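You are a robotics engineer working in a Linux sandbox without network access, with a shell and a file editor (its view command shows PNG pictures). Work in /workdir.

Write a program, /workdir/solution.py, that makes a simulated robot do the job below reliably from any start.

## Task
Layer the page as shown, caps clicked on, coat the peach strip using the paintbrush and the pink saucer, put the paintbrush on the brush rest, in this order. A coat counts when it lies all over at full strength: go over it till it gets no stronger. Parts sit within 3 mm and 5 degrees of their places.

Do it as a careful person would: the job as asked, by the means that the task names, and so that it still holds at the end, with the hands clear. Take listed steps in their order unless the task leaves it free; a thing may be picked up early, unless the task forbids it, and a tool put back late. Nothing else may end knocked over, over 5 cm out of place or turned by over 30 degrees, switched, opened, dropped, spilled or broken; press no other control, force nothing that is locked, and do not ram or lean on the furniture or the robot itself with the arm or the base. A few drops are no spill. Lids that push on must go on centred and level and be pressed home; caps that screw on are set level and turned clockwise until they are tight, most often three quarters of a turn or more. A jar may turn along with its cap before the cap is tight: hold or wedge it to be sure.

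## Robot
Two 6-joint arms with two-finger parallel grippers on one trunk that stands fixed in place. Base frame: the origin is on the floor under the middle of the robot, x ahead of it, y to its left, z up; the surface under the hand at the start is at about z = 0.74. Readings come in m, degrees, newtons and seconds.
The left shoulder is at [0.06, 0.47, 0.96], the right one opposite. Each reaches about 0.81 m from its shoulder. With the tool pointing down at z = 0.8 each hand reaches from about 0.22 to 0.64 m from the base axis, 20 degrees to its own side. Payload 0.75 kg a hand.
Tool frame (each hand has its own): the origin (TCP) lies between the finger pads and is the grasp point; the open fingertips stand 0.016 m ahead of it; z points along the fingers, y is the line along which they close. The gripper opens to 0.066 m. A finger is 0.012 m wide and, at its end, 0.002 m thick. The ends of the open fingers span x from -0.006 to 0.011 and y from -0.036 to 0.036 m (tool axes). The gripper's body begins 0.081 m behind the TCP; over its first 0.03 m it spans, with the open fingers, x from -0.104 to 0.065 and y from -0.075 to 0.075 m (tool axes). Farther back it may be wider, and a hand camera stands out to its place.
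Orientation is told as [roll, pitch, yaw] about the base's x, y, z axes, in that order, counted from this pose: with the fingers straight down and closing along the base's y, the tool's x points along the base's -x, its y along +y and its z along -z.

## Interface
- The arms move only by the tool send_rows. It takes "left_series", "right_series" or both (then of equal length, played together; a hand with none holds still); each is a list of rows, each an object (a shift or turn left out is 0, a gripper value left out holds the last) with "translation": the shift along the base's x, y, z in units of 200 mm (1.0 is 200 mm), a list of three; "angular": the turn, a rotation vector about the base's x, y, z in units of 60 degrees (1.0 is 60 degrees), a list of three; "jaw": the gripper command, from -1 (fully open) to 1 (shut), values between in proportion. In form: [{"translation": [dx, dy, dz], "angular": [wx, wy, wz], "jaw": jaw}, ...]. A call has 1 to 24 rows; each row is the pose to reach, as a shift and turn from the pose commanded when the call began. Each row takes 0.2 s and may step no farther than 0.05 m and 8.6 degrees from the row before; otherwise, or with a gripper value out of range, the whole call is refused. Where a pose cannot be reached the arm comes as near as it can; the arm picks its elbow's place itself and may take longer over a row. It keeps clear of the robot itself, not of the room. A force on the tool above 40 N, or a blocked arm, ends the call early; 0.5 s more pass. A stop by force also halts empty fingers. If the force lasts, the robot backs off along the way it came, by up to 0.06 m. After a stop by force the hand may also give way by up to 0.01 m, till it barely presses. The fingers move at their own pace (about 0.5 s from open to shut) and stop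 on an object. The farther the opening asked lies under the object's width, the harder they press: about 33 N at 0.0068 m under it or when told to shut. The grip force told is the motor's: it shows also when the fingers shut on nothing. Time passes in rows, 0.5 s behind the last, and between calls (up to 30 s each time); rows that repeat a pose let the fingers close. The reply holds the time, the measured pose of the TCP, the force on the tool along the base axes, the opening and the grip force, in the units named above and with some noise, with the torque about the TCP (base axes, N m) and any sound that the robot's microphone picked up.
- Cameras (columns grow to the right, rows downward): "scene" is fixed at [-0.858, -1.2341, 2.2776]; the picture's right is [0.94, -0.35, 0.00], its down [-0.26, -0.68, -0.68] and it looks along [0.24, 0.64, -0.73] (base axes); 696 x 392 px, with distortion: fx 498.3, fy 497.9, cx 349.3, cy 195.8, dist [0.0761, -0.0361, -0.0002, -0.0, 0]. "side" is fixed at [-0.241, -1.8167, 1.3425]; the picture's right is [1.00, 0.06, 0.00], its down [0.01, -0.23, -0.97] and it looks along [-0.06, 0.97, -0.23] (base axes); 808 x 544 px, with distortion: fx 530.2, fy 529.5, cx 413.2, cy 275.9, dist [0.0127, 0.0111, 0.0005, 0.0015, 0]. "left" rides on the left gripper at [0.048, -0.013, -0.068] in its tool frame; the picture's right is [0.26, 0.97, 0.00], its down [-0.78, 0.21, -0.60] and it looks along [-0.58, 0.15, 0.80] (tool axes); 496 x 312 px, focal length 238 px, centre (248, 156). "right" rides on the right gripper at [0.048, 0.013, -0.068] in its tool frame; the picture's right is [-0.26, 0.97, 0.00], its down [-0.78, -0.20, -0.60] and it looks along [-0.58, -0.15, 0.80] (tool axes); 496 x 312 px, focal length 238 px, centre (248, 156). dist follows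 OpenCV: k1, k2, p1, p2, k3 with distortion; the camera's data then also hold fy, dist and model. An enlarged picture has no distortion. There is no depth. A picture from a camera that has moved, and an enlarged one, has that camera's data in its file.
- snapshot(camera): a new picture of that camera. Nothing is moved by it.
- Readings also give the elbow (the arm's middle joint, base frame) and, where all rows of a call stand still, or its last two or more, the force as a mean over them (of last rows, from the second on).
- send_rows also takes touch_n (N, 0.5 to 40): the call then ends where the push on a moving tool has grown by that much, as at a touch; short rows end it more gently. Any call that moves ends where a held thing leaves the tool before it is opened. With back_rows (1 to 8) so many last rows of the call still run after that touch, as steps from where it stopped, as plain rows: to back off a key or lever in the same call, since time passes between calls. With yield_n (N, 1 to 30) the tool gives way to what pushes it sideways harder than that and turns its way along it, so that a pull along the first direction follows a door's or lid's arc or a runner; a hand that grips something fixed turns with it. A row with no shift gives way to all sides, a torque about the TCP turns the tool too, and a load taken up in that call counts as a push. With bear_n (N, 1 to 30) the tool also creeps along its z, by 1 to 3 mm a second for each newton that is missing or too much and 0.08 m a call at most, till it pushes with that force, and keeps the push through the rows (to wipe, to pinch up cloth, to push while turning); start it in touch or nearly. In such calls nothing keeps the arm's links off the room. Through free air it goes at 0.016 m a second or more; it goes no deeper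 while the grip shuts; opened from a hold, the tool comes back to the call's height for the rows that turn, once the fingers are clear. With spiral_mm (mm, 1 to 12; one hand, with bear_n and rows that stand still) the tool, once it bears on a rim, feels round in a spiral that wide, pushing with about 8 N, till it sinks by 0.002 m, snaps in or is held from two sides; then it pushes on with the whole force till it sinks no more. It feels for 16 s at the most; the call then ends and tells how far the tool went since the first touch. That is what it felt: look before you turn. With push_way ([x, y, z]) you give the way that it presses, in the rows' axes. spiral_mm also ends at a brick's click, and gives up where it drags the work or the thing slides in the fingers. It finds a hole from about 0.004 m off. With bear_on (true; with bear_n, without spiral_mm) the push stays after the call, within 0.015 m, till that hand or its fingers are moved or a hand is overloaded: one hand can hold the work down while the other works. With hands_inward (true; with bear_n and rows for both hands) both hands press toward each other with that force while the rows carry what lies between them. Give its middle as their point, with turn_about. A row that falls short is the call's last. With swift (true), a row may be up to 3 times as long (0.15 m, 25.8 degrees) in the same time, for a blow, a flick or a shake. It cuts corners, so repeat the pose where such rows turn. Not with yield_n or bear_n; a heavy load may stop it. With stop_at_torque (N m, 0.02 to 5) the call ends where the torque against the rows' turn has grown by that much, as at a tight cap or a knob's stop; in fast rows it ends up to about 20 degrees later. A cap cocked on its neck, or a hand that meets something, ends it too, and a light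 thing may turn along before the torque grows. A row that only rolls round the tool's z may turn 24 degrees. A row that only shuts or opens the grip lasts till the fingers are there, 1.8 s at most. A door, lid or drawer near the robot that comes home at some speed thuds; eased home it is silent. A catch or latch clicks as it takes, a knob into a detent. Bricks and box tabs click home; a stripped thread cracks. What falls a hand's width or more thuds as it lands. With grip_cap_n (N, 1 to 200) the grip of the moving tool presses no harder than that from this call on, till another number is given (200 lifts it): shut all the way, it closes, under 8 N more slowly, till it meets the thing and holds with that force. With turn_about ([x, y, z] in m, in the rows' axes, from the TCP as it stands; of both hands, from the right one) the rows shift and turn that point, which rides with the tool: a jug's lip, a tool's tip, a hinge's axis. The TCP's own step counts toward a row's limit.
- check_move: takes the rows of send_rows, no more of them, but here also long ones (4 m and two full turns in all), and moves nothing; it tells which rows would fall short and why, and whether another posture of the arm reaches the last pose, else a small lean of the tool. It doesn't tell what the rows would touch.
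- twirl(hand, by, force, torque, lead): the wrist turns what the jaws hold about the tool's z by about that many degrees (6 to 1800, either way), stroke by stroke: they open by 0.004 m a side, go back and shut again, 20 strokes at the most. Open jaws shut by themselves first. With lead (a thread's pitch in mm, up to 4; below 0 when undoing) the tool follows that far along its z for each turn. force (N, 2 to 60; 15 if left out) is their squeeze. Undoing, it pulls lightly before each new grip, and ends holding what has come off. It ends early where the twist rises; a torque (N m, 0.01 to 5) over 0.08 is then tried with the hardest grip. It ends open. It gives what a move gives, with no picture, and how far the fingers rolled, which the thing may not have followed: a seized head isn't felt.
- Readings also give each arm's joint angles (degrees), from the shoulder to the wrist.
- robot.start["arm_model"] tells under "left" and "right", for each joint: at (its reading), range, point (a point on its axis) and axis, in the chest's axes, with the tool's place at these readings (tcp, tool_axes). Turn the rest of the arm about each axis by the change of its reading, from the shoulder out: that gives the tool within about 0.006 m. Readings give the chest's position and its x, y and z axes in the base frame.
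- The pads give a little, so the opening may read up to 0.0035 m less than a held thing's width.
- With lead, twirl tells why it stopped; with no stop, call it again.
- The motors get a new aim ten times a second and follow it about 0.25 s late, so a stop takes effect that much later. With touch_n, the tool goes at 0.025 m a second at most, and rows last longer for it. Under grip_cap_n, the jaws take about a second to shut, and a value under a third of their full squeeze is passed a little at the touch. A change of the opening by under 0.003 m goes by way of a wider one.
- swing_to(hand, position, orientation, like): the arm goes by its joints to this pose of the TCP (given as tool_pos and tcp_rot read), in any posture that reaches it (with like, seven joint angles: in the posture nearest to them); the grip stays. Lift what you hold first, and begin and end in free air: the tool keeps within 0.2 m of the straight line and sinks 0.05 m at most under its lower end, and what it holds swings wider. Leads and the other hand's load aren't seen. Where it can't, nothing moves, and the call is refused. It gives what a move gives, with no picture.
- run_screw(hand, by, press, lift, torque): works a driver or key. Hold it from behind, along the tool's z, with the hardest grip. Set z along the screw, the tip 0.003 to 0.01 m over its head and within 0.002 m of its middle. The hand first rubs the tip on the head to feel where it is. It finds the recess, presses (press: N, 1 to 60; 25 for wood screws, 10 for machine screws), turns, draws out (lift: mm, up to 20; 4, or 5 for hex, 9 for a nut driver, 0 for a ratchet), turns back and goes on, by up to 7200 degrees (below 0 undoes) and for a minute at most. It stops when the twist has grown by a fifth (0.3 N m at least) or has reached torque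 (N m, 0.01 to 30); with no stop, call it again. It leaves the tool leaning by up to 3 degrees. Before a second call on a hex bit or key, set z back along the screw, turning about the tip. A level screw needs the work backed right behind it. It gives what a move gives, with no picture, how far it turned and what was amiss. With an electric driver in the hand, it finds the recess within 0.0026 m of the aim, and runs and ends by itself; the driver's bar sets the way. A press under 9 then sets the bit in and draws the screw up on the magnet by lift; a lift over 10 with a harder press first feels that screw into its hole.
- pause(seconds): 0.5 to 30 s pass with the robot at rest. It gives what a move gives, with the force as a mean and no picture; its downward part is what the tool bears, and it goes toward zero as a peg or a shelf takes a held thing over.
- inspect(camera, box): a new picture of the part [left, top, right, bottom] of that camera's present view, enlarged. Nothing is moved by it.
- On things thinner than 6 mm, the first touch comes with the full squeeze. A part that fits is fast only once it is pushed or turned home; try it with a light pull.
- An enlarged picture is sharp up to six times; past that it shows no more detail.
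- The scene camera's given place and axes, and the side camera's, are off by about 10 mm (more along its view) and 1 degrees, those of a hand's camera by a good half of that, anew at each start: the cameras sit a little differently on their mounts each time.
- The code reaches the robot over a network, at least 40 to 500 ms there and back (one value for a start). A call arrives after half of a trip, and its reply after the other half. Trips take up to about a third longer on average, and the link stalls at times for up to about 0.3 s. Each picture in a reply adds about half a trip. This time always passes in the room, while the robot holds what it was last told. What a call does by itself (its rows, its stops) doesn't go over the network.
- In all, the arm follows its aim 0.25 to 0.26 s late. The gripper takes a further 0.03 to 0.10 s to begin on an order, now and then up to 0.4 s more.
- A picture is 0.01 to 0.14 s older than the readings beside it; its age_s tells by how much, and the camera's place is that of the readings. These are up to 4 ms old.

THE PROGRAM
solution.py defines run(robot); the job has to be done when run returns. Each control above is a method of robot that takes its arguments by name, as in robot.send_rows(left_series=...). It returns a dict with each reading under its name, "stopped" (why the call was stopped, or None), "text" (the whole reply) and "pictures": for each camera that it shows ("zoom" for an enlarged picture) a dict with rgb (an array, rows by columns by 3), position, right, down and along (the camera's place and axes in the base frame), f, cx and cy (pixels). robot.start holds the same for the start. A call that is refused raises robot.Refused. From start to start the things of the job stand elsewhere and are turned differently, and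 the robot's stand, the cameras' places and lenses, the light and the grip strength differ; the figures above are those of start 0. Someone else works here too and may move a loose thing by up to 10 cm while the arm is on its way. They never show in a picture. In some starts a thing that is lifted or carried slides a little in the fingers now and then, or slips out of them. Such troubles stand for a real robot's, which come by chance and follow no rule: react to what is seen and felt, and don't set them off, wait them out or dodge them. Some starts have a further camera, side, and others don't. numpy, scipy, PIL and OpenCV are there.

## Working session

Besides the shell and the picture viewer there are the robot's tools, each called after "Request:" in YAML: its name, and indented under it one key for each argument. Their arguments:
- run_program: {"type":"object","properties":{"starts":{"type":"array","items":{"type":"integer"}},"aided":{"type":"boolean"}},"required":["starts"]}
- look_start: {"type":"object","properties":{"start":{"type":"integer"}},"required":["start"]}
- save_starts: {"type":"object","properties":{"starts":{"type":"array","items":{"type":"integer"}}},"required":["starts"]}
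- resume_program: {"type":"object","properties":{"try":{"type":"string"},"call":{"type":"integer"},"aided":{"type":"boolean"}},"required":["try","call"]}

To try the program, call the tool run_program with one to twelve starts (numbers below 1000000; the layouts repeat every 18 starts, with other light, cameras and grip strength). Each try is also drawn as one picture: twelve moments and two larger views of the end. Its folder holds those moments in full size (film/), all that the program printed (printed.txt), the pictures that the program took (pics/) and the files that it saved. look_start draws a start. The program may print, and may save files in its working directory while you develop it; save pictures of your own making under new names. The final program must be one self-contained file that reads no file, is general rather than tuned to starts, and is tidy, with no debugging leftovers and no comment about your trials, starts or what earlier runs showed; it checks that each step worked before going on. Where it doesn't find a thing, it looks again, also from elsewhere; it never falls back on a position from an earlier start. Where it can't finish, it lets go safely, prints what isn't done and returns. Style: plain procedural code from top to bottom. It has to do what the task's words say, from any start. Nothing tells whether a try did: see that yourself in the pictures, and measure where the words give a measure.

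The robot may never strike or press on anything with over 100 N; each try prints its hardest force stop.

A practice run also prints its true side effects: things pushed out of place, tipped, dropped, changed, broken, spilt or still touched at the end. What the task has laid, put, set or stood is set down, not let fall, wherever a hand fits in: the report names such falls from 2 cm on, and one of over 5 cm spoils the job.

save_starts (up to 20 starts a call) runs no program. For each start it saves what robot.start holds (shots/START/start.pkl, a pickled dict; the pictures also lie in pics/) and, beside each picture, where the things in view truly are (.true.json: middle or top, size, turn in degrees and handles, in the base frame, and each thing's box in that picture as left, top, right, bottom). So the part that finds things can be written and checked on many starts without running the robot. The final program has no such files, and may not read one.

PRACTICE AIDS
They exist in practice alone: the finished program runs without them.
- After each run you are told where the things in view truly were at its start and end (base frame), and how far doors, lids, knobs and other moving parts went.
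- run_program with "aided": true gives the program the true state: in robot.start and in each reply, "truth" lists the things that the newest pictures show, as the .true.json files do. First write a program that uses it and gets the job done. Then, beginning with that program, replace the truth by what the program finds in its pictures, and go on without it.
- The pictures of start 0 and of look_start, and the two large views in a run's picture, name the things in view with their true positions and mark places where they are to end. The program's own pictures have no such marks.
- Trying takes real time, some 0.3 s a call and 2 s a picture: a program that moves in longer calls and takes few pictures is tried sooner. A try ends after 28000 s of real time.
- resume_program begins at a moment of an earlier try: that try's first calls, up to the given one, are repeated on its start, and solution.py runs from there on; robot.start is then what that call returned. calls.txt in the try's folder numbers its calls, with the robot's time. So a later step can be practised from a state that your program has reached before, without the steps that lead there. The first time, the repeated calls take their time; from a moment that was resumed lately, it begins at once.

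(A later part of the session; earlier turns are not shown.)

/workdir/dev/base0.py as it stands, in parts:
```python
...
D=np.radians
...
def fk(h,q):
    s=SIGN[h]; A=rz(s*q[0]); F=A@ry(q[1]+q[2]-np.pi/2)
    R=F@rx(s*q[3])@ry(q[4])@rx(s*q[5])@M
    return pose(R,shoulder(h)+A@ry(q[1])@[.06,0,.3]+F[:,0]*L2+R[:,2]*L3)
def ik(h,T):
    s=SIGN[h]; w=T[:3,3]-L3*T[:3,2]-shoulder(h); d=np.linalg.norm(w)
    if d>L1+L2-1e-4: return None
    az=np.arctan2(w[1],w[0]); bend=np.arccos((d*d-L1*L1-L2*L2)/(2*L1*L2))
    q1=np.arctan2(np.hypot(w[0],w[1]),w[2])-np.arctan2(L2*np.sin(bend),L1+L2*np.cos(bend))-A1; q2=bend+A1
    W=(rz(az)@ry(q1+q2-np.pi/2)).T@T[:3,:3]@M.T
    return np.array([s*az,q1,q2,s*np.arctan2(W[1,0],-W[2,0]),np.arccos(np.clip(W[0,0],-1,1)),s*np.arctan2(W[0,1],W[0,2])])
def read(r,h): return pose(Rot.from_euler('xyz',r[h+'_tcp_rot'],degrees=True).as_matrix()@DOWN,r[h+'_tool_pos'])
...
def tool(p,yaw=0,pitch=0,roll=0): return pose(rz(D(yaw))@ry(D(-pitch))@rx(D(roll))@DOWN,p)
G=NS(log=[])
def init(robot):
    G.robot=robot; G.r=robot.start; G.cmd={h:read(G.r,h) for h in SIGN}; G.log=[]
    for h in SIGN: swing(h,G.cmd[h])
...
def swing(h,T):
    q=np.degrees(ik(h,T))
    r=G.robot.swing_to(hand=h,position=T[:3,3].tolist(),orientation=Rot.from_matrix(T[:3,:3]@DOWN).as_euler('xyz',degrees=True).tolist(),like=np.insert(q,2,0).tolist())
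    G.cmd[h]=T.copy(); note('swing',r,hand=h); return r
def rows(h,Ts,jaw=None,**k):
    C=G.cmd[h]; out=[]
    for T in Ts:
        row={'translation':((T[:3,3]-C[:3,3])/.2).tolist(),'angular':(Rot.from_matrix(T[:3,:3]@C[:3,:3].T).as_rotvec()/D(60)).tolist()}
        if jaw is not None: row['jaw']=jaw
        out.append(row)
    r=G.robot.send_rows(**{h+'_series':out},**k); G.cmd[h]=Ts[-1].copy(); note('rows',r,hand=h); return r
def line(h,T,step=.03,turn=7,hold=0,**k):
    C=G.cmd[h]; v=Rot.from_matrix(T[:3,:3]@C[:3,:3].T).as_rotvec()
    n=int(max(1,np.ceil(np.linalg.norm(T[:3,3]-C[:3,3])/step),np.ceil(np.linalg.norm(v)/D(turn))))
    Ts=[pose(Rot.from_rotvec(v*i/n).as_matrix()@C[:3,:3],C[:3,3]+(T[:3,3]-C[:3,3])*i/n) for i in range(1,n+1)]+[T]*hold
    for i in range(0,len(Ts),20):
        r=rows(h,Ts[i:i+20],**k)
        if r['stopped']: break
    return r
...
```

View /workdir/view/a.png

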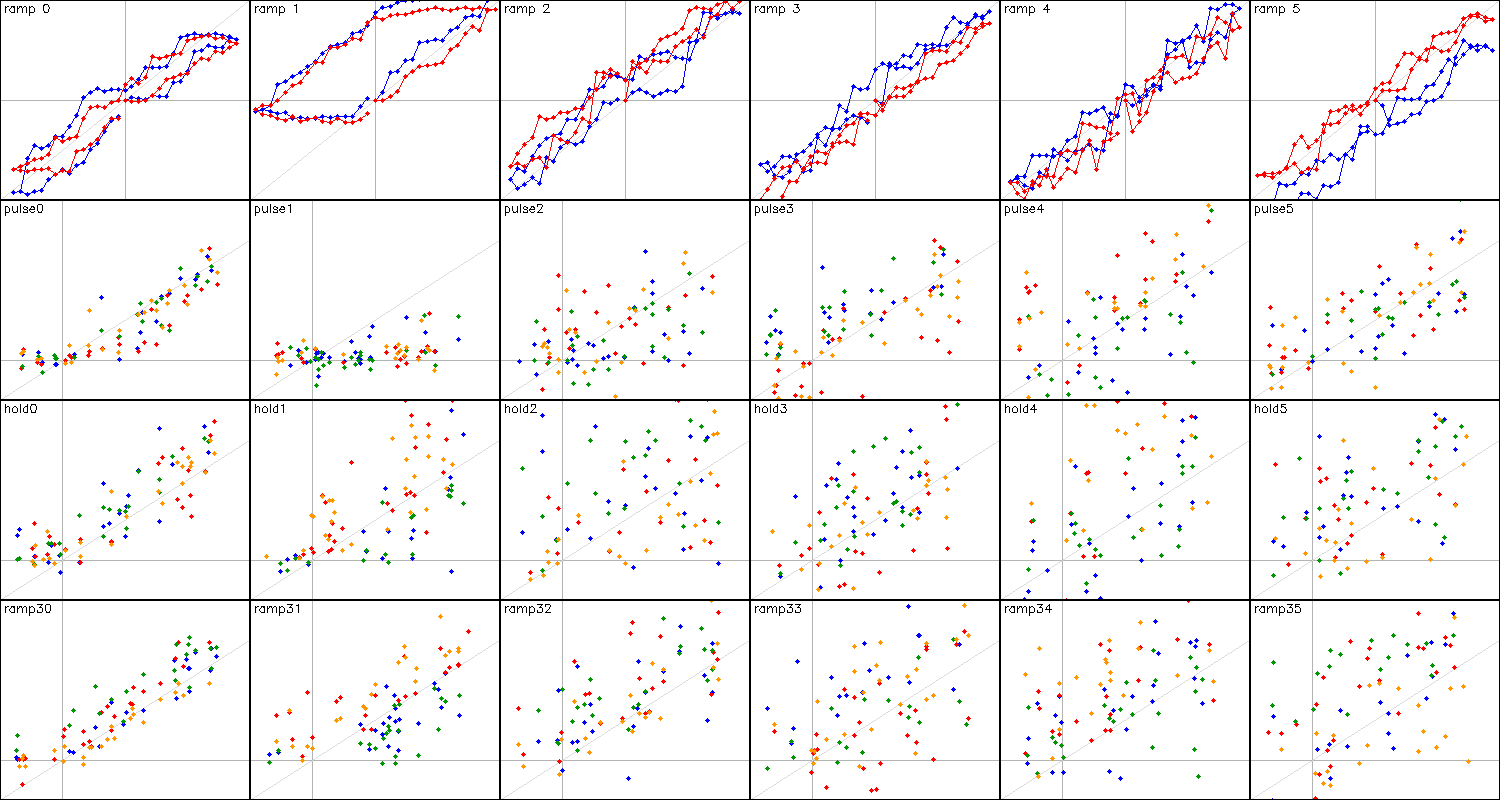

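```bash
cd /workdir/dev && cat > e5.py <<'E'
def run(robot):
    init(robot)
    h='left'
    swing('right',tool([.30,-.3,1.0]))
    rng=np.random.default_rng(2); out={}
    def bias(q):
        a=np.sin(q[1]+A1); b=np.sin(q[1]+q[2]); z=fk(h,q)[:3,2]
        return D(np.array([0,-.6*a-.85*b,-.5*b,0,-.15,0]))
    band=D(np.array([.17,.8,.3,.15,.2,.2]))
    now=lambda:ik(h,read(G.r,h))
    def err(T):
        A=read(G.r,h); return np.r_[(T[:3,3]-A[:3,3])*1e3,np.degrees(Rot.from_matrix(T[:3,:3]@A[:3,:3].T).as_rotvec())]
    for trial in range(8):
        T=tool([rng.uniform(.38,.5),rng.uniform(.05,.25),.84],yaw=rng.uniform(-20,20),pitch=rng.uniform(5,30)); qd=ik(h,T)
        if qd is None or qd[2]<D(30): continue
        for name in ('cart','joint','jointhold','dither'):
            U=T.copy(); U[:3,3]+=[*rng.uniform(-.01,.01,2),.03]; swing(h,U)
            s=np.sign(qd-now()); line(h,fk(h,qd+bias(qd)+s*band),step=.01,hold=1); es=[err(T)]; trim=np.zeros(6); qc=ik(h,G.cmd[h])
            for it in range(6):
                e=qd-now()
                if name=='cart':
                    qc=qc+e; rows(h,[fk(h,qc)]*2)
                elif name=='joint':
                    act=abs(e)>D(np.array([.04,.06,.06,.1,.1,.1])); s2=np.sign(e)*act
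                    c=qd+bias(qd)+s2*band; c=np.where(act,c,now()+bias(qd)); end=np.where(act,qd,now())+bias(qd)
                    rows(h,[fk(h,x) for x in (c,c,c,end)])
                elif name=='jointhold':
                    act=abs(e)>D(np.array([.04,.06,.06,.1,.1,.1])); s2=np.where(act,np.sign(e),s)
                    qc=qc+np.where(act,e*.8+(s2-s)*band*.75,0); s=s2; rows(h,[fk(h,qc)]*2)
                else:
                    if it: trim+=e*.7
                    c=qd+bias(qd)+trim
                    rows(h,[fk(h,c+band*k) for k in (1.5,1.5,-1.3,-1.3,1.1,1.1,-.9,-.9,.7,.7,-.4,0)])
                es.append(err(T))
            out.setdefault(name,[]).append(es)
    pickle.dump(out,open('log.pkl','wb'))
E
cat base0.py e5.py > ../solution.py
```

```text
(no output)
```

Request:
run_program:
  starts: [5]
  aided: true

```text
start 5: the program ran to its end; ended at 443 s after 259 calls; force stops 0; side effects: none; picture: runs/009_start5/film.png
truly, at the start (base frame, m): blue strip middle [0.49, 0.325, 0.763], turned -90.0 degrees; blue strip middle [0.49, -0.05, 0.763], turned -90.0 degrees; black strip middle [0.49, 0.405, 0.763], turned -90.0 degrees; black strip middle [0.49, 0.475, 0.763], turned -90.0 degrees; peach strip middle [0.49, 0.238, 0.763], turned -90.0 degrees; post cap middle [0.35, -0.151, 0.755], turned -38.0 degrees; post cap middle [0.459, -0.158, 0.755], turned 164.0 degrees; post cap middle [0.345, -0.277, 0.755], turned -168.0 degrees; post cap middle [0.635, -0.116, 0.755], turned 89.0 degrees; post cap middle [0.476, 0.0, 0.755], turned -128.0 degrees; paintbrush middle [0.573, -0.145, 0.756], turned -141.0 degrees; pink saucer middle [0.522, -0.335, 0.752], turned 40.0 degrees; brush rest top [0.465, -0.135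, 0.765], turned 90.0 degrees; journal with brass posts middle [0.49, 0.1, 0.765], turned -90.0 degrees; brown work board middle [0.49, 0.1, 0.755], turned -90.0 degrees; paintbrush bristles middle [0.491, -0.211, 0.754], turned to 0.1 degrees (shut -45.0, open 45.0)
truly, at the end (base frame, m): blue strip middle [0.49, 0.325, 0.763], turned -90.0 degrees; blue strip middle [0.49, -0.05, 0.763], turned -90.0 degrees; black strip middle [0.49, 0.405, 0.763], turned -90.0 degrees; black strip middle [0.49, 0.475, 0.763], turned -90.0 degrees; peach strip middle [0.49, 0.238, 0.763], turned -90.0 degrees; post cap middle [0.35, -0.151, 0.755], turned -38.0 degrees; post cap middle [0.459, -0.158, 0.755], turned 164.0 degrees; post cap middle [0.345, -0.277, 0.755], turned -168.0 degrees; post cap middle [0.482, -0.416, 0.746], turned -142.0 degrees; post cap middle [0.476, 0.0, 0.755], turned -128.0 degrees; paintbrush middle [0.573, -0.145, 0.756], turned -141.0 degrees; pink saucer middle [0.522, -0.335, 0.752], turned 40.0 degrees; brush rest top [0.465, -0.135, 0.765], turned 90.0 degrees; journal with brass posts middle [0.49, 0.1, 0.765], turned -90.0 degrees; brown work board middle [0.49, 0.1, 0.755], turned -90.0 degrees; leaflet middle [0.778, 0.169, 0.873], turned -91.0 degrees
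truly, parts that move: paintbrush bristles turns from -45 (shut) to 45 (open) degrees: 0.1 at the start, 0.1 to 0.1 on the way, 0.1 at the end
```

```bash
cd /workdir/dev; python3 - <<'E'
import pickle,glob,numpy as np
np.set_printoptions(precision=2,suppress=True,linewidth=200)
o=pickle.load(open(sorted(glob.glob('../runs/*/log.pkl'))[-1],'rb'))
for k,v in o.items():
    v=np.array(v); print(k,v.shape); print(' lat',np.sqrt((v[...,:2]**2).sum(-1).mean(0)),' z',np.sqrt((v[...,2]**2).mean(0)),' rot',np.sqrt((v[...,3:]**2).sum(-1).mean(0)))
    print(np.hypot(v[...,0],v[...,1]).round(1))
E
```

```text
cart (8, 7, 6)
 lat [1.04 1.36 1.2  1.43 1.71 1.26 1.25]  z [0.37 1.11 1.97 1.85 1.72 1.56 1.47]  rot [0.31 0.3  0.32 0.34 0.41 0.31 0.4 ]
[[0.8 1.4 1.2 2.4 1.3 0.9 0.5]
 [1.  1.  0.7 0.2 1.1 1.3 2. ]
 [0.5 0.3 1.2 1.4 2.2 2.1 0.2]
 [1.2 0.7 0.7 1.3 1.4 0.9 0.8]
 [1.8 1.5 1.5 1.3 2.2 1.5 1.5]
 [0.9 2.6 2.  1.1 2.9 1.3 0.8]
 [0.9 1.4 0.7 1.6 0.8 0.5 0.6]
 [0.8 0.4 0.8 1.3 0.7 0.8 2. ]]
joint (8, 7, 6)
 lat [0.96 0.91 0.88 0.76 0.88 0.67 0.59]  z [0.65 0.74 0.5  0.59 0.74 0.53 0.46]  rot [0.26 0.26 0.28 0.28 0.28 0.22 0.22]
[[0.2 0.4 0.8 0.9 0.5 0.5 0.9]
 [1.9 1.6 1.5 1.3 0.8 0.3 0.7]
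 [0.2 0.9 0.8 0.8 1.3 1.3 0.9]
 [0.7 1.2 0.8 0.5 0.6 0.8 0.1]
 [0.3 0.2 1.  0.1 1.6 0.2 0.3]
 [1.  0.4 0.7 0.7 0.4 0.3 0.4]
 [1.2 0.4 0.5 0.4 0.3 0.5 0.1]
 [1.  1.2 0.6 0.8 0.6 0.6 0.6]]
jointhold (8, 7, 6)
 lat [1.23 0.76 0.78 1.3  0.97 0.6  0.92]  z [0.95 1.26 1.04 1.38 0.71 0.63 0.82]  rot [0.34 0.28 0.34 0.41 0.29 0.29 0.36]
[[1.8 1.7 0.7 2.2 1.1 0.1 0.2]
 [2.6 0.5 1.3 0.6 0.9 0.7 1. ]
 [0.4 0.6 0.5 0.6 1.3 0.5 1.9]
 [0.9 0.4 0.5 1.9 0.8 0.6 0.7]
 [0.3 0.1 0.6 0.8 1.  0.9 0.5]
 [0.6 0.8 0.9 0.  0.9 0.6 0.6]
 [0.6 0.6 0.4 0.3 1.  0.3 0.6]
 [0.6 0.4 0.9 1.9 0.1 0.8 0.7]]
dither (8, 7, 6)
 lat [1.11 0.81 1.37 1.32 1.24 1.15 1.03]  z [0.74 0.46 0.92 1.47 1.4  1.77 0.42]  rot [0.3  0.29 0.27 0.28 0.24 0.3  0.27]
[[0.8 1.3 2.5 1.6 1.  0.4 0.9]
 [1.1 0.4 0.7 1.2 1.2 2.  1. ]
 [0.9 0.8 0.8 0.2 0.3 1.  0.6]
 [0.9 1.  1.6 0.9 0.8 0.2 1.4]
 [2.  0.4 1.8 1.6 0.4 0.8 1.5]
 [1.2 0.4 0.3 1.5 2.5 2.1 0.3]
 [0.8 1.2 0.6 1.9 0.3 0.4 1.2]
 [0.6 0.3 1.  0.9 1.7 0.6 0.7]]
```

```bash
cd /workdir && ls && ls dev runs && cat dev/base0.py
```

```text
dev
pics
runs
shots
solution.py
start0
view
dev:
an0.py
an1.py
an2.py
an3.py
an4.py
an5.py
an6.py
an7.py
base0.py
cal0.pkl
cal0x.pkl
e1.py
e2.py
e3.py
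e4.py
e5.py
mont.py
plot.py

runs:
002_start0
004_start0
005_start0
006_start0
007_start0
008_start0
008_start5
009_start5
import numpy as np, cv2, pickle, os, time
from types import SimpleNamespace as NS
from scipy.spatial.transform import Rotation as Rot
D=np.radians
def rx(a): c,s=np.cos(a),np.sin(a); return np.array([[1,0,0],[0,c,-s],[0,s,c]])
def ry(a): c,s=np.cos(a),np.sin(a); return np.array([[c,0,s],[0,1,0],[-s,0,c]])
def rz(a): c,s=np.cos(a),np.sin(a); return np.array([[c,-s,0],[s,c,0],[0,0,1]])
DOWN=np.diag([-1.,1,-1]); M=np.array([[0,0,1],[0,1,0],[-1,0,0.]])
def pose(R,p):
    T=np.eye(4);T[:3,:3]=R;T[:3,3]=p;return T
SIGN={'left':-1,'right':1}
LIM=D(np.array([[-175,175],[-104,70],[2,178],[-175,175],[-105,126],[-175,175.]]))
def shoulder(h): return np.array([0.06,-0.47*SIGN[h],0.96])
L1,L2,L3=np.hypot(.3,.06),.3,.1998; A1=np.arctan2(.06,.3)
def fk(h,q):
    s=SIGN[h]; A=rz(s*q[0]); F=A@ry(q[1]+q[2]-np.pi/2)
    R=F@rx(s*q[3])@ry(q[4])@rx(s*q[5])@M
    return pose(R,shoulder(h)+A@ry(q[1])@[.06,0,.3]+F[:,0]*L2+R[:,2]*L3)
def ik(h,T):
    s=SIGN[h]; w=T[:3,3]-L3*T[:3,2]-shoulder(h); d=np.linalg.norm(w)
    if d>L1+L2-1e-4: return None
    az=np.arctan2(w[1],w[0]); bend=np.arccos((d*d-L1*L1-L2*L2)/(2*L1*L2))
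    q1=np.arctan2(np.hypot(w[0],w[1]),w[2])-np.arctan2(L2*np.sin(bend),L1+L2*np.cos(bend))-A1; q2=bend+A1
    W=(rz(az)@ry(q1+q2-np.pi/2)).T@T[:3,:3]@M.T
    return np.array([s*az,q1,q2,s*np.arctan2(W[1,0],-W[2,0]),np.arccos(np.clip(W[0,0],-1,1)),s*np.arctan2(W[0,1],W[0,2])])
def read(r,h): return pose(Rot.from_euler('xyz',r[h+'_tcp_rot'],degrees=True).as_matrix()@DOWN,r[h+'_tool_pos'])
def joints(r,h): return D(np.delete(r[h+'_joint angles'],2))
def tool(p,yaw=0,pitch=0,roll=0): return pose(rz(D(yaw))@ry(D(-pitch))@rx(D(roll))@DOWN,p)
G=NS(log=[])
def init(robot):
    G.robot=robot; G.r=robot.start; G.cmd={h:read(G.r,h) for h in SIGN}; G.log=[]
    for h in SIGN: swing(h,G.cmd[h])
def note(kind,r,**k):
    if 'clock' in r: G.r=r
    G.log.append(dict(kind=kind,r={a:b for a,b in r.items()},state={a:b for a,b in G.r.items() if a not in('pictures','truth','text')},cmd={h:G.cmd[h].copy() for h in SIGN},**k))
def save(name='log.pkl'): pickle.dump(G.log,open(name,'wb'))
def swing(h,T):
    q=np.degrees(ik(h,T))
    r=G.robot.swing_to(hand=h,position=T[:3,3].tolist(),orientation=Rot.from_matrix(T[:3,:3]@DOWN).as_euler('xyz',degrees=True).tolist(),like=np.insert(q,2,0).tolist())
    G.cmd[h]=T.copy(); note('swing',r,hand=h); return r
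def rows(h,Ts,jaw=None,**k):
    C=G.cmd[h]; out=[]
    for T in Ts:
        row={'translation':((T[:3,3]-C[:3,3])/.2).tolist(),'angular':(Rot.from_matrix(T[:3,:3]@C[:3,:3].T).as_rotvec()/D(60)).tolist()}
        if jaw is not None: row['jaw']=jaw
        out.append(row)
    r=G.robot.send_rows(**{h+'_series':out},**k); G.cmd[h]=Ts[-1].copy(); note('rows',r,hand=h); return r
def line(h,T,step=.03,turn=7,hold=0,**k):
    C=G.cmd[h]; v=Rot.from_matrix(T[:3,:3]@C[:3,:3].T).as_rotvec()
    n=int(max(1,np.ceil(np.linalg.norm(T[:3,3]-C[:3,3])/step),np.ceil(np.linalg.norm(v)/D(turn))))
    Ts=[pose(Rot.from_rotvec(v*i/n).as_matrix()@C[:3,:3],C[:3,3]+(T[:3,3]-C[:3,3])*i/n) for i in range(1,n+1)]+[T]*hold
    for i in range(0,len(Ts),20):
        r=rows(h,Ts[i:i+20],**k)
        if r['stopped']: break
    return r
def jaw(h,width): return rows(h,[G.cmd[h]],jaw=1-2*width/.066)
def snap(cam,box=None,tag=''):
    r=G.robot.snapshot(camera=cam) if box is None else G.robot.inspect(camera=cam,box=[int(b) for b in box])
    note('pic',r,cam=cam,tag=tag); return list(r['pictures'].values())[0]
def project(pic,P):
    v=np.asarray(P)-pic['position']; z=v@pic['along']
    return np.stack([pic['cx']+pic['f']*(v@pic['right'])/z,pic['cy']+pic['f']*(v@pic['down'])/z],-1)
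def zoom(cam,P,w=124,tag='',off=(0,0)):
    s=1 if cam=='right' else -1
    T=read(G.r,cam); R=T[:3,:3]
    pic=dict(position=T[:3,3]+R@[.0476,.0126*s,-.068],along=R@[-.5768,-.1527*s,.8025],right=R@[-.256*s,.9667,0],f=238,cx=248,cy=156)
    pic['down']=np.cross(pic['along'],pic['right'])
    u,v=project(pic,P)+off; h=w*312/496
    u=np.clip(u,w/2,496-w/2); v=np.clip(v,h/2,312-h/2)
    return snap(cam,[u-w/2,v-h/2,u+w/2,v+h/2],tag)
```

```bash
cd /workdir && cat dev/an0.py dev/an1.py dev/e5.py dev/mont.py
```

```text
from base0 import *
from scipy.optimize import least_squares
from scipy.ndimage import map_coordinates, gaussian_filter
from mont import montage
np.set_printoptions(precision=4,suppress=True,linewidth=200)
def campose(pic): 
    R=np.array([pic['right'],pic['down'],pic['along']]).T; return pose(Rot.from_matrix(R).as_matrix(),pic['position'])
def proj(pic,C,P):
    v=(np.asarray(P)-C[:3,3])@C[:3,:3]; return v[...,:2]/np.maximum(v[...,2:],1e-3)*pic['f']+[pic['cx']-.5,pic['cy']-.5]
def nudge(C,x): return pose(Rot.from_rotvec(x[3:]).as_matrix()@C[:3,:3],C[:3,3]+x[:3])
def box_edges(c,sx,sy,z0,z1,eye,cue):
    out=[]
    for n,t,a,b in (((1,0),(0,1),sx,sy),((-1,0),(0,1),sx,sy),((0,1),(1,0),sy,sx),((0,-1),(1,0),sy,sx)):
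        n=np.array([*n,0.]);t=np.array([*t,0.]); m=np.array([c[0],c[1],0])+n*a/2
        m[2]=z0 if (eye-m)@n>0 else z1
        out.append((m-t*(b/2-.002),m+t*(b/2-.002),n,cue))
    return out
def model(j,eye):
    E=[]
    for dy,w,cue in ((-.15,.056,'blue'),(.225,.056,'blue'),(.138,.058,'peach')):
        E+=box_edges((j[0],j[1]+dy),.2,w,.761,.765,eye,cue)
    E+=box_edges(j,.3,.84,.74,.749,eye,'board')
    return E
def cues(rgb):
    f=gaussian_filter(rgb.astype(np.float32),(.7,.7,0)); r,g,b=f[...,0],f[...,1],f[...,2]
    return dict(blue=(b-r)/(b+r+20)*150+b*.3,peach=r*.7,board=-(r+g-1.3*b)*.8,page=b*.7), cv2.dilate((f.max(2)<50).astype(np.uint8),np.ones((5,5)))
def measure(pic,C,E,cu,mask,reach):
    H,W=mask.shape; out=[]
    for a,b,n,cue in E:
        L=np.linalg.norm(b-a); P=a+(b-a)*np.linspace(0,1,int(L/.004))[:,None]
        u=proj(pic,C,P); ok=((P-C[:3,3])@C[:3,2]>.02)&(u>3).all(1)&(u<[W-4,H-4]).all(1)
        P,u=P[ok],u[ok]
        if len(P)<4: continue
        t=u[-1]-u[0]; t/=np.linalg.norm(t); nn=np.array([-t[1],t[0]]); nn*=np.sign((proj(pic,C,P[0]+n*.001)-u[0])@nn)
        s=np.arange(-reach,reach+.1,.5); S=u[:,None]+s[None,:,None]*nn
        g=-np.gradient(map_coordinates(cu[cue],[S[...,1],S[...,0]],order=1,mode='nearest'),.5,axis=1)
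        g*=1-map_coordinates(mask,[S[...,1],S[...,0]],order=0,mode='nearest')
        k=g.argmax(1); i=np.arange(len(k)); ok=(k>0)&(k<len(s)-1)&(g[i,k]>4); i,k=i[ok],k[ok]
        d=s[k]+.25*(g[i,k-1]-g[i,k+1])/(g[i,k-1]-2*g[i,k]+g[i,k+1]-1e-9)
        out+=[(*P[a_],*(u[a_]+d_*nn),*nn) for a_,d_ in zip(i,d)]
    return np.array(out)
def coarse(pic,C,j):
    rgb=pic['rgb'].astype(np.float32); r,g,b=cv2.split(cv2.blur(rgb,(7,7)))
    obs=np.dstack([(b-r>15),(b>140)&(r-b<45)&(r-b>-5)]).astype(np.float32); valid=(rgb.max(2)>50).astype(np.float32)
    obs=(obs-.3)*valid[...,None]; best=(-1e9,)
    for roll in D(np.arange(-6,7,2)):
        C2=nudge(C,np.r_[0,0,0,C[:3,2]*roll]); m=np.zeros((312+100,496+100,2),np.float32)
        for dy,w,l,col in ((-.15,.056,.2,(1,0)),(.225,.056,.2,(1,0)),(0,.14,.205,(0,1))):
            cv2.fillConvexPoly(m,(proj(pic,C2,[[j[0]+a*l/2,j[1]+dy+b*w/2,.763] for a,b in((1,1),(1,-1),(-1,-1),(-1,1))])+50).astype(np.int32),col)
        sc=cv2.matchTemplate(m,obs,cv2.TM_CCORR); _,v,_,l=cv2.minMaxLoc(sc)
        if v>best[0]: best=(v,nudge(C2,np.r_[0,0,0,C2[:3,:3]@[-(l[1]-50)/280,(l[0]-50)/280,0]]))
    return best[1]
def fit(pic,j,C=None):
    C=coarse(pic,campose(pic),j) if C is None else C; cu,mask=cues(pic['rgb'])
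    for reach in (12,10,8,5,3,2):
        m=measure(pic,C,model(j,C[:3,3]),cu,mask,reach)
        f=lambda x:((proj(pic,nudge(C,x),m[:,:3])-m[:,3:5])*m[:,5:]).sum(1)
        s=least_squares(f,np.zeros(6),loss='cauchy',f_scale=reach/6); C=nudge(C,s.x)
    cov=np.linalg.inv(s.jac.T@s.jac)*.3**2
    return C,np.median(abs(s.fun)),len(m),np.sqrt(np.diag(cov))
def draw(pic,C,E,sc=1):
    im=cv2.resize(pic['rgb'][...,::-1].copy(),None,fx=sc,fy=sc,interpolation=cv2.INTER_CUBIC)
    for a,b,*_ in E:
        P=a+(b-a)*np.linspace(0,1,30)[:,None]; P=P[(P-C[:3,3])@C[:3,2]>.02]
        for u in proj(pic,C,P): cv2.circle(im,tuple(np.int32((u+.5)*sc)),1,(0,255,0),-1)
    return im
if __name__=='__main__':
    log=pickle.load(open('../runs/006_start0/log.pkl','rb')); ims=[]; out=[]
    for e in log:
        if e.get('tag')!='cal': continue
        pic=list(e['r']['pictures'].values())[0]; C,res,n,sd=fit(pic,(.44,.05)); C0=campose(pic)
        print(e['cam'],round(res,2),n,((C[:3,3]-C0[:3,3])*1e3).round(1),np.degrees(Rot.from_matrix(C[:3,:3]@C0[:3,:3].T).as_rotvec()).round(2),(sd[:3]*1e3).round(1))
        ims.append(draw(pic,C,model((.44,.05),C[:3,3]))); out.append((e,C,res,sd))
    pickle.dump(out,open('cal0.pkl','wb'))
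    cv2.imwrite('../view/a.png',montage(ims[::4]+ims[1:2],3))
from an0 import *
out=pickle.load(open('cal0.pkl','rb'))
def mount(h):
    s=SIGN[h]; a=np.array([-.5768,-.1527*s,.8025]); r=np.array([-.256*s,.9667,0]); return pose(Rot.from_matrix(np.array([r,np.cross(a,r),a]).T).as_matrix(),[.0476,.0126*s,-.068])
def grav(h,q):
    a=q[1]+A1; b=q[1]+q[2]-np.pi/2; T=fk(h,q); s=SIGN[h]; A=rz(s*q[0]); F=A@ry(b); z=T[:3,2]
    m=np.cross(z,[0,0,-1]); t6=m@(F@rx(s*q[3]))[:,1]; t5=m@F[:,0]*s; tw=m@A[:,1]
    return np.array([np.sin(a),np.cos(b),tw,t5,t6])
for h in (SIGN if __name__=="__main__" else []):
    data=[(ik(h,read(e['state'],h)),ik(h,e['cmd'][h]),C,sd,e) for e,C,res,sd in out if e['cam']==h]
    for mode in ('off','grav','back','grav+back','track'):
        def pred(x,q,qc):
            dq=x[:6].copy(); g=grav(h,q)
            if 'grav' in mode: dq+=[0,x[12]*g[0]+x[13]*g[1],x[14]*g[1],x[15]*g[3],x[16]*g[4],0]
            if 'back' in mode: dq+=x[17:23]*np.sign(qc-q)
            if 'track' in mode: dq+=x[17:23]*(qc-q)*50
            return fk(h,q+dq)@nudge(mount(h),x[6:12])
        def f(x):
            o=[]
            for q,qc,C,sd,e in data:
                P=pred(x,q,qc); o+=[(P[:3,3]-C[:3,3])/.001,Rot.from_matrix(P[:3,:3]@C[:3,:3].T).as_rotvec()/.004]
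            return np.r_[np.concatenate(o),x/.05]
        s=least_squares(f,np.zeros(23)); r=s.fun[:-23].reshape(-1,6)*[1,1,1,.229,.229,.229]
        print(h,mode,'rms',r.std(0).round(2),'off',np.degrees(s.x[:6]).round(2),'cam',(s.x[6:9]*1e3).round(1),np.degrees(s.x[9:12]).round(2),'\n    g',np.degrees(s.x[12:17]).round(2),'b',np.degrees(s.x[17:]).round(2))
    print(np.degrees([np.r_[q,qc-q] for q,qc,*_ in data]).round(1))
def run(robot):
    init(robot)
    h='left'
    swing('right',tool([.30,-.3,1.0]))
    rng=np.random.default_rng(2); out={}
    def bias(q):
        a=np.sin(q[1]+A1); b=np.sin(q[1]+q[2]); z=fk(h,q)[:3,2]
        return D(np.array([0,-.6*a-.85*b,-.5*b,0,-.15,0]))
    band=D(np.array([.17,.8,.3,.15,.2,.2]))
    now=lambda:ik(h,read(G.r,h))
    def err(T):
        A=read(G.r,h); return np.r_[(T[:3,3]-A[:3,3])*1e3,np.degrees(Rot.from_matrix(T[:3,:3]@A[:3,:3].T).as_rotvec())]
    for trial in range(8):
        T=tool([rng.uniform(.38,.5),rng.uniform(.05,.25),.84],yaw=rng.uniform(-20,20),pitch=rng.uniform(5,30)); qd=ik(h,T)
        if qd is None or qd[2]<D(30): continue
        for name in ('cart','joint','jointhold','dither'):
            U=T.copy(); U[:3,3]+=[*rng.uniform(-.01,.01,2),.03]; swing(h,U)
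            s=np.sign(qd-now()); line(h,fk(h,qd+bias(qd)+s*band),step=.01,hold=1); es=[err(T)]; trim=np.zeros(6); qc=ik(h,G.cmd[h])
            for it in range(6):
                e=qd-now()
                if name=='cart':
                    qc=qc+e; rows(h,[fk(h,qc)]*2)
                elif name=='joint':
                    act=abs(e)>D(np.array([.04,.06,.06,.1,.1,.1])); s2=np.sign(e)*act
                    c=qd+bias(qd)+s2*band; c=np.where(act,c,now()+bias(qd)); end=np.where(act,qd,now())+bias(qd)
                    rows(h,[fk(h,x) for x in (c,c,c,end)])
                elif name=='jointhold':
                    act=abs(e)>D(np.array([.04,.06,.06,.1,.1,.1])); s2=np.where(act,np.sign(e),s)
                    qc=qc+np.where(act,e*.8+(s2-s)*band*.75,0); s=s2; rows(h,[fk(h,qc)]*2)
                else:
                    if it: trim+=e*.7
                    c=qd+bias(qd)+trim
                    rows(h,[fk(h,c+band*k) for k in (1.5,1.5,-1.3,-1.3,1.1,1.1,-.9,-.9,.7,.7,-.4,0)])
                es.append(err(T))
            out.setdefault(name,[]).append(es)
    pickle.dump(out,open('log.pkl','wb'))
import sys,glob,cv2,numpy as np
def montage(ims,cols,scale=1,labels=None):
    H=max(i.shape[0] for i in ims);W=max(i.shape[1] for i in ims)
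    out=np.zeros((H*((len(ims)+cols-1)//cols),W*cols,3),np.uint8)
    for k,i in enumerate(ims):
        i=i.copy()
        if labels: cv2.putText(i,str(labels[k]),(3,14),0,.5,(0,255,0),1)
        out[k//cols*H:k//cols*H+i.shape[0],k%cols*W:k%cols*W+i.shape[1]]=i
    return cv2.resize(out,None,fx=scale,fy=scale,interpolation=cv2.INTER_CUBIC if scale>1 else cv2.INTER_AREA)
if __name__=='__main__':
    run=sys.argv[1]
    if run=='last': run=sorted(glob.glob('/workdir/runs/*'))[-1]
    else: run=sorted(glob.glob('/workdir/runs/%s*'%run))[-1]
    fs=[f for f in sorted(glob.glob(run+'/pics/*.png'),key=lambda f:int(f.split('/')[-1].split('_')[0])) if '/000_' not in f]
    sel=eval('fs[%s]'%sys.argv[2]) if ':' in sys.argv[2] else [f for f in fs if int(f.split('/')[-1].split('_')[0]) in eval('[%s]'%sys.argv[2])]
    cv2.imwrite('/workdir/view/a.png',montage([cv2.imread(f) for f in sel],int(sys.argv[3]),float(sys.argv[4]) if len(sys.argv)>4 else 1,[f.split('/')[-1][:-4] for f in sel]))
    print(run,len(fs))
```

View /workdir/start0/pics/000_scene.png

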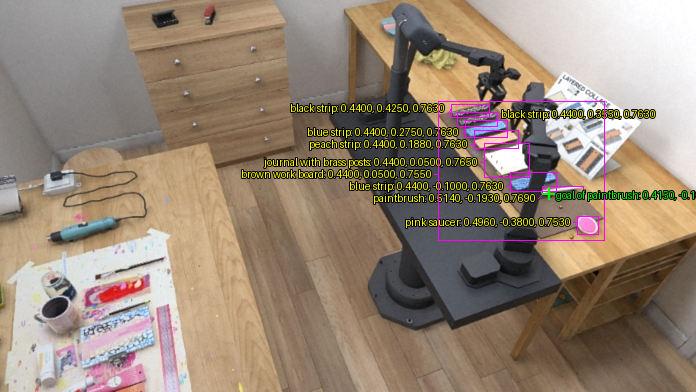

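```bash
cd /workdir && ls runs/*/pics | head -150 | tr '\n' ' '; cat start0/pics/000_right.json; echo; cat shots/0/pics/000_scene.true.json | head -c 4000; ls shots/0 shots/0/pics
```

```text
runs/002_start0/pics: 000_left.json 000_left.png 000_right.json 000_right.png 000_scene.json 000_scene.png 000_side.json 000_side.png 001_zoom.json 001_zoom.png 002_zoom.json 002_zoom.png 003_zoom.json 003_zoom.png 004_zoom.json 004_zoom.png 005_zoom.json 005_zoom.png 006_zoom.json 006_zoom.png 007_zoom.json 007_zoom.png 008_zoom.json 008_zoom.png 009_right.json 009_right.png  runs/004_start0/pics: 000_left.json 000_left.png 000_right.json 000_right.png 000_scene.json 000_scene.png 000_side.json 000_side.png  runs/005_start0/pics: 000_left.json 000_left.png 000_right.json 000_right.png 000_scene.json 000_scene.png 000_side.json 000_side.png 006_right.json 006_right.png 008_right.json 008_right.png 010_right.json 010_right.png 015_left.json 015_left.png 018_left.json 018_left.png 020_left.json 020_left.png 022_left.json 022_left.png 026_left.json 026_left.png 027_zoom.json 027_zoom.png 029_left.json 029_left.png 033_right.json 033_right.png 035_right.json 035_right.png  runs/006_start0/pics: 000_left.json 000_left.png 000_right.json 000_right.png 000_scene.json 000_scene.png 000_side.json 000_side.png 006_zoom.json 006_zoom.png 007_zoom.json 007_zoom.png 010_zoom.json 010_zoom.png 011_zoom.json 011_zoom.png 017_zoom.json 017_zoom.png 018_zoom.json 018_zoom.png 021_left.json 021_left.png 025_zoom.json 025_zoom.png 030_zoom.json 030_zoom.png 035_right.json 035_right.png 036_zoom.json 036_zoom.png 037_zoom.json 037_zoom.png 041_right.json 041_right.png 042_zoom.json 042_zoom.png 048_left.json 048_left.png 053_left.json 053_left.png 058_left.json 058_left.png 062_left.json 062_left.png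 067_left.json 067_left.png 072_left.json 072_left.png 077_left.json 077_left.png 082_left.json 082_left.png 086_left.json 086_left.png 091_left.json 091_left.png 096_left.json 096_left.png 101_left.json 101_left.png 105_left.json 105_left.png 110_left.json 110_left.png 115_left.json 115_left.png 119_left.json 119_left.png 125_right.json 125_right.png 130_right.json 130_right.png 134_right.json 134_right.png 139_right.json 139_right.png 143_right.json {"position": [0.2243, -0.0834, 1.1383], "right": [0.2514, 0.9677, -0.015], "down": [0.7814, -0.1938, 0.5932], "along": [0.5712, -0.1609, -0.8049], "f": 238.0, "cx": 248.0, "cy": 156.0, "age_s": 0.051}
{"time_s": 0.0, "things": [{"name": "blue strip", "centre": [0.44, 0.275, 0.763], "size": [0.056, 0.2, 0.004], "yaw": -90.0, "tilt": 0, "foot_top_z": [0.761, 0.765], "box": [465, 120, 507, 137]}, {"name": "blue strip", "centre": [0.44, -0.1, 0.763], "size": [0.056, 0.2, 0.004], "yaw": -90.0, "tilt": 0, "foot_top_z": [0.761, 0.765], "box": [510, 172, 556, 191]}, {"name": "black strip", "centre": [0.44, 0.355, 0.763], "size": [0.036, 0.2, 0.004], "yaw": -90.0, "tilt": 0, "foot_top_z": [0.761, 0.765], "box": [457, 112, 497, 126]}, {"name": "black strip", "centre": [0.44, 0.425, 0.763], "size": [0.036, 0.2, 0.004], "yaw": -90.0, "tilt": 0, "foot_top_z": [0.761, 0.765], "box": [451, 104, 489, 117]}, {"name": "peach strip", "centre": [0.44, 0.188, 0.763], "size": [0.058, 0.2, 0.004], "yaw": -90.0, "tilt": 0, "foot_top_z": [0.761, 0.765], "box": [474, 130, 518, 148]}, {"name": "post cap", "centre": [0.461, -0.264, 0.755], "size": [0.014, 0.014, 0.012], "yaw": 53.0, "tilt": 0, "foot_top_z": [0.749, 0.761]}, {"name": "post cap", "centre": [0.576, -0.062, 0.755], "size": [0.014, 0.014, 0.012], "yaw": -141.0, "tilt": 0, "foot_top_z": [0.749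, 0.761]}, {"name": "post cap", "centre": [0.283, 0.088, 0.747], "size": [0.014, 0.014, 0.012], "yaw": 86.0, "tilt": 89, "foot_top_z": [0.739, 0.755]}, {"name": "post cap", "centre": [0.49, -0.226, 0.755], "size": [0.014, 0.014, 0.012], "yaw": -106.0, "tilt": 0, "foot_top_z": [0.749, 0.761]}, {"name": "post cap", "centre": [0.407, -0.405, 0.746], "size": [0.014, 0.014, 0.012], "yaw": 103.0, "tilt": 0, "foot_top_z": [0.74, 0.752]}, {"name": "paintbrush", "centre": [0.514, -0.193, 0.769], "size": [0.192, 0.021, 0.013], "yaw": 171.0, "tilt": 3, "foot_top_z": [0.757, 0.78], "box": [542, 186, 583, 194]}, {"name": "pink saucer", "centre": [0.496, -0.38, 0.753], "size": [0.08, 0.08, 0.013], "yaw": 12.0, "tilt": 14, "foot_top_z": [0.736, 0.771], "box": [577, 216, 598, 234]}, {"name": "brush rest", "top": [0.415, -0.185, 0.765], "size": [0.04, 0.2], "yaw": 90.0}, {"name": "paintbrush bristles", "centre": [0.41, -0.177, 0.773], "moves": "turns", "axis": [-0.15, -0.99, 0.01], "pivot": [0.419, -0.178, 0.773], "now": 0.1, "shut_open": [-45.0, 45.0]}, {"name": "journal with brass posts", "centre": [0.44, 0.05, 0.765], "size": [0.146, 0.21, 0.032], "yaw": -90.0, "tilt": 0, "foot_top_z": [0.749, 0.781], "box": [484, 143, 529, 177]}, {"name": "brown work board", "centre": [0.44, 0.05, 0.755], "size": [0.84, 0.3, 0.03], "yaw": -90.0, "tilt": 0, "foot_top_z": [0.74, 0.77], "box": [438, 101, 604, 240]}]}shots/0:
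pics
start.pkl

shots/0/pics:
000_left.json
000_left.png
000_left.true.json
000_right.json
000_right.png
000_right.true.json
000_scene.json
000_scene.png
000_scene.true.json
000_side.json
000_side.png
000_side.true.json
```

```bash
cd /workdir && python3 dev/mont.py 006 0:12 3
```

```text
/workdir/runs/006_start0 46
```

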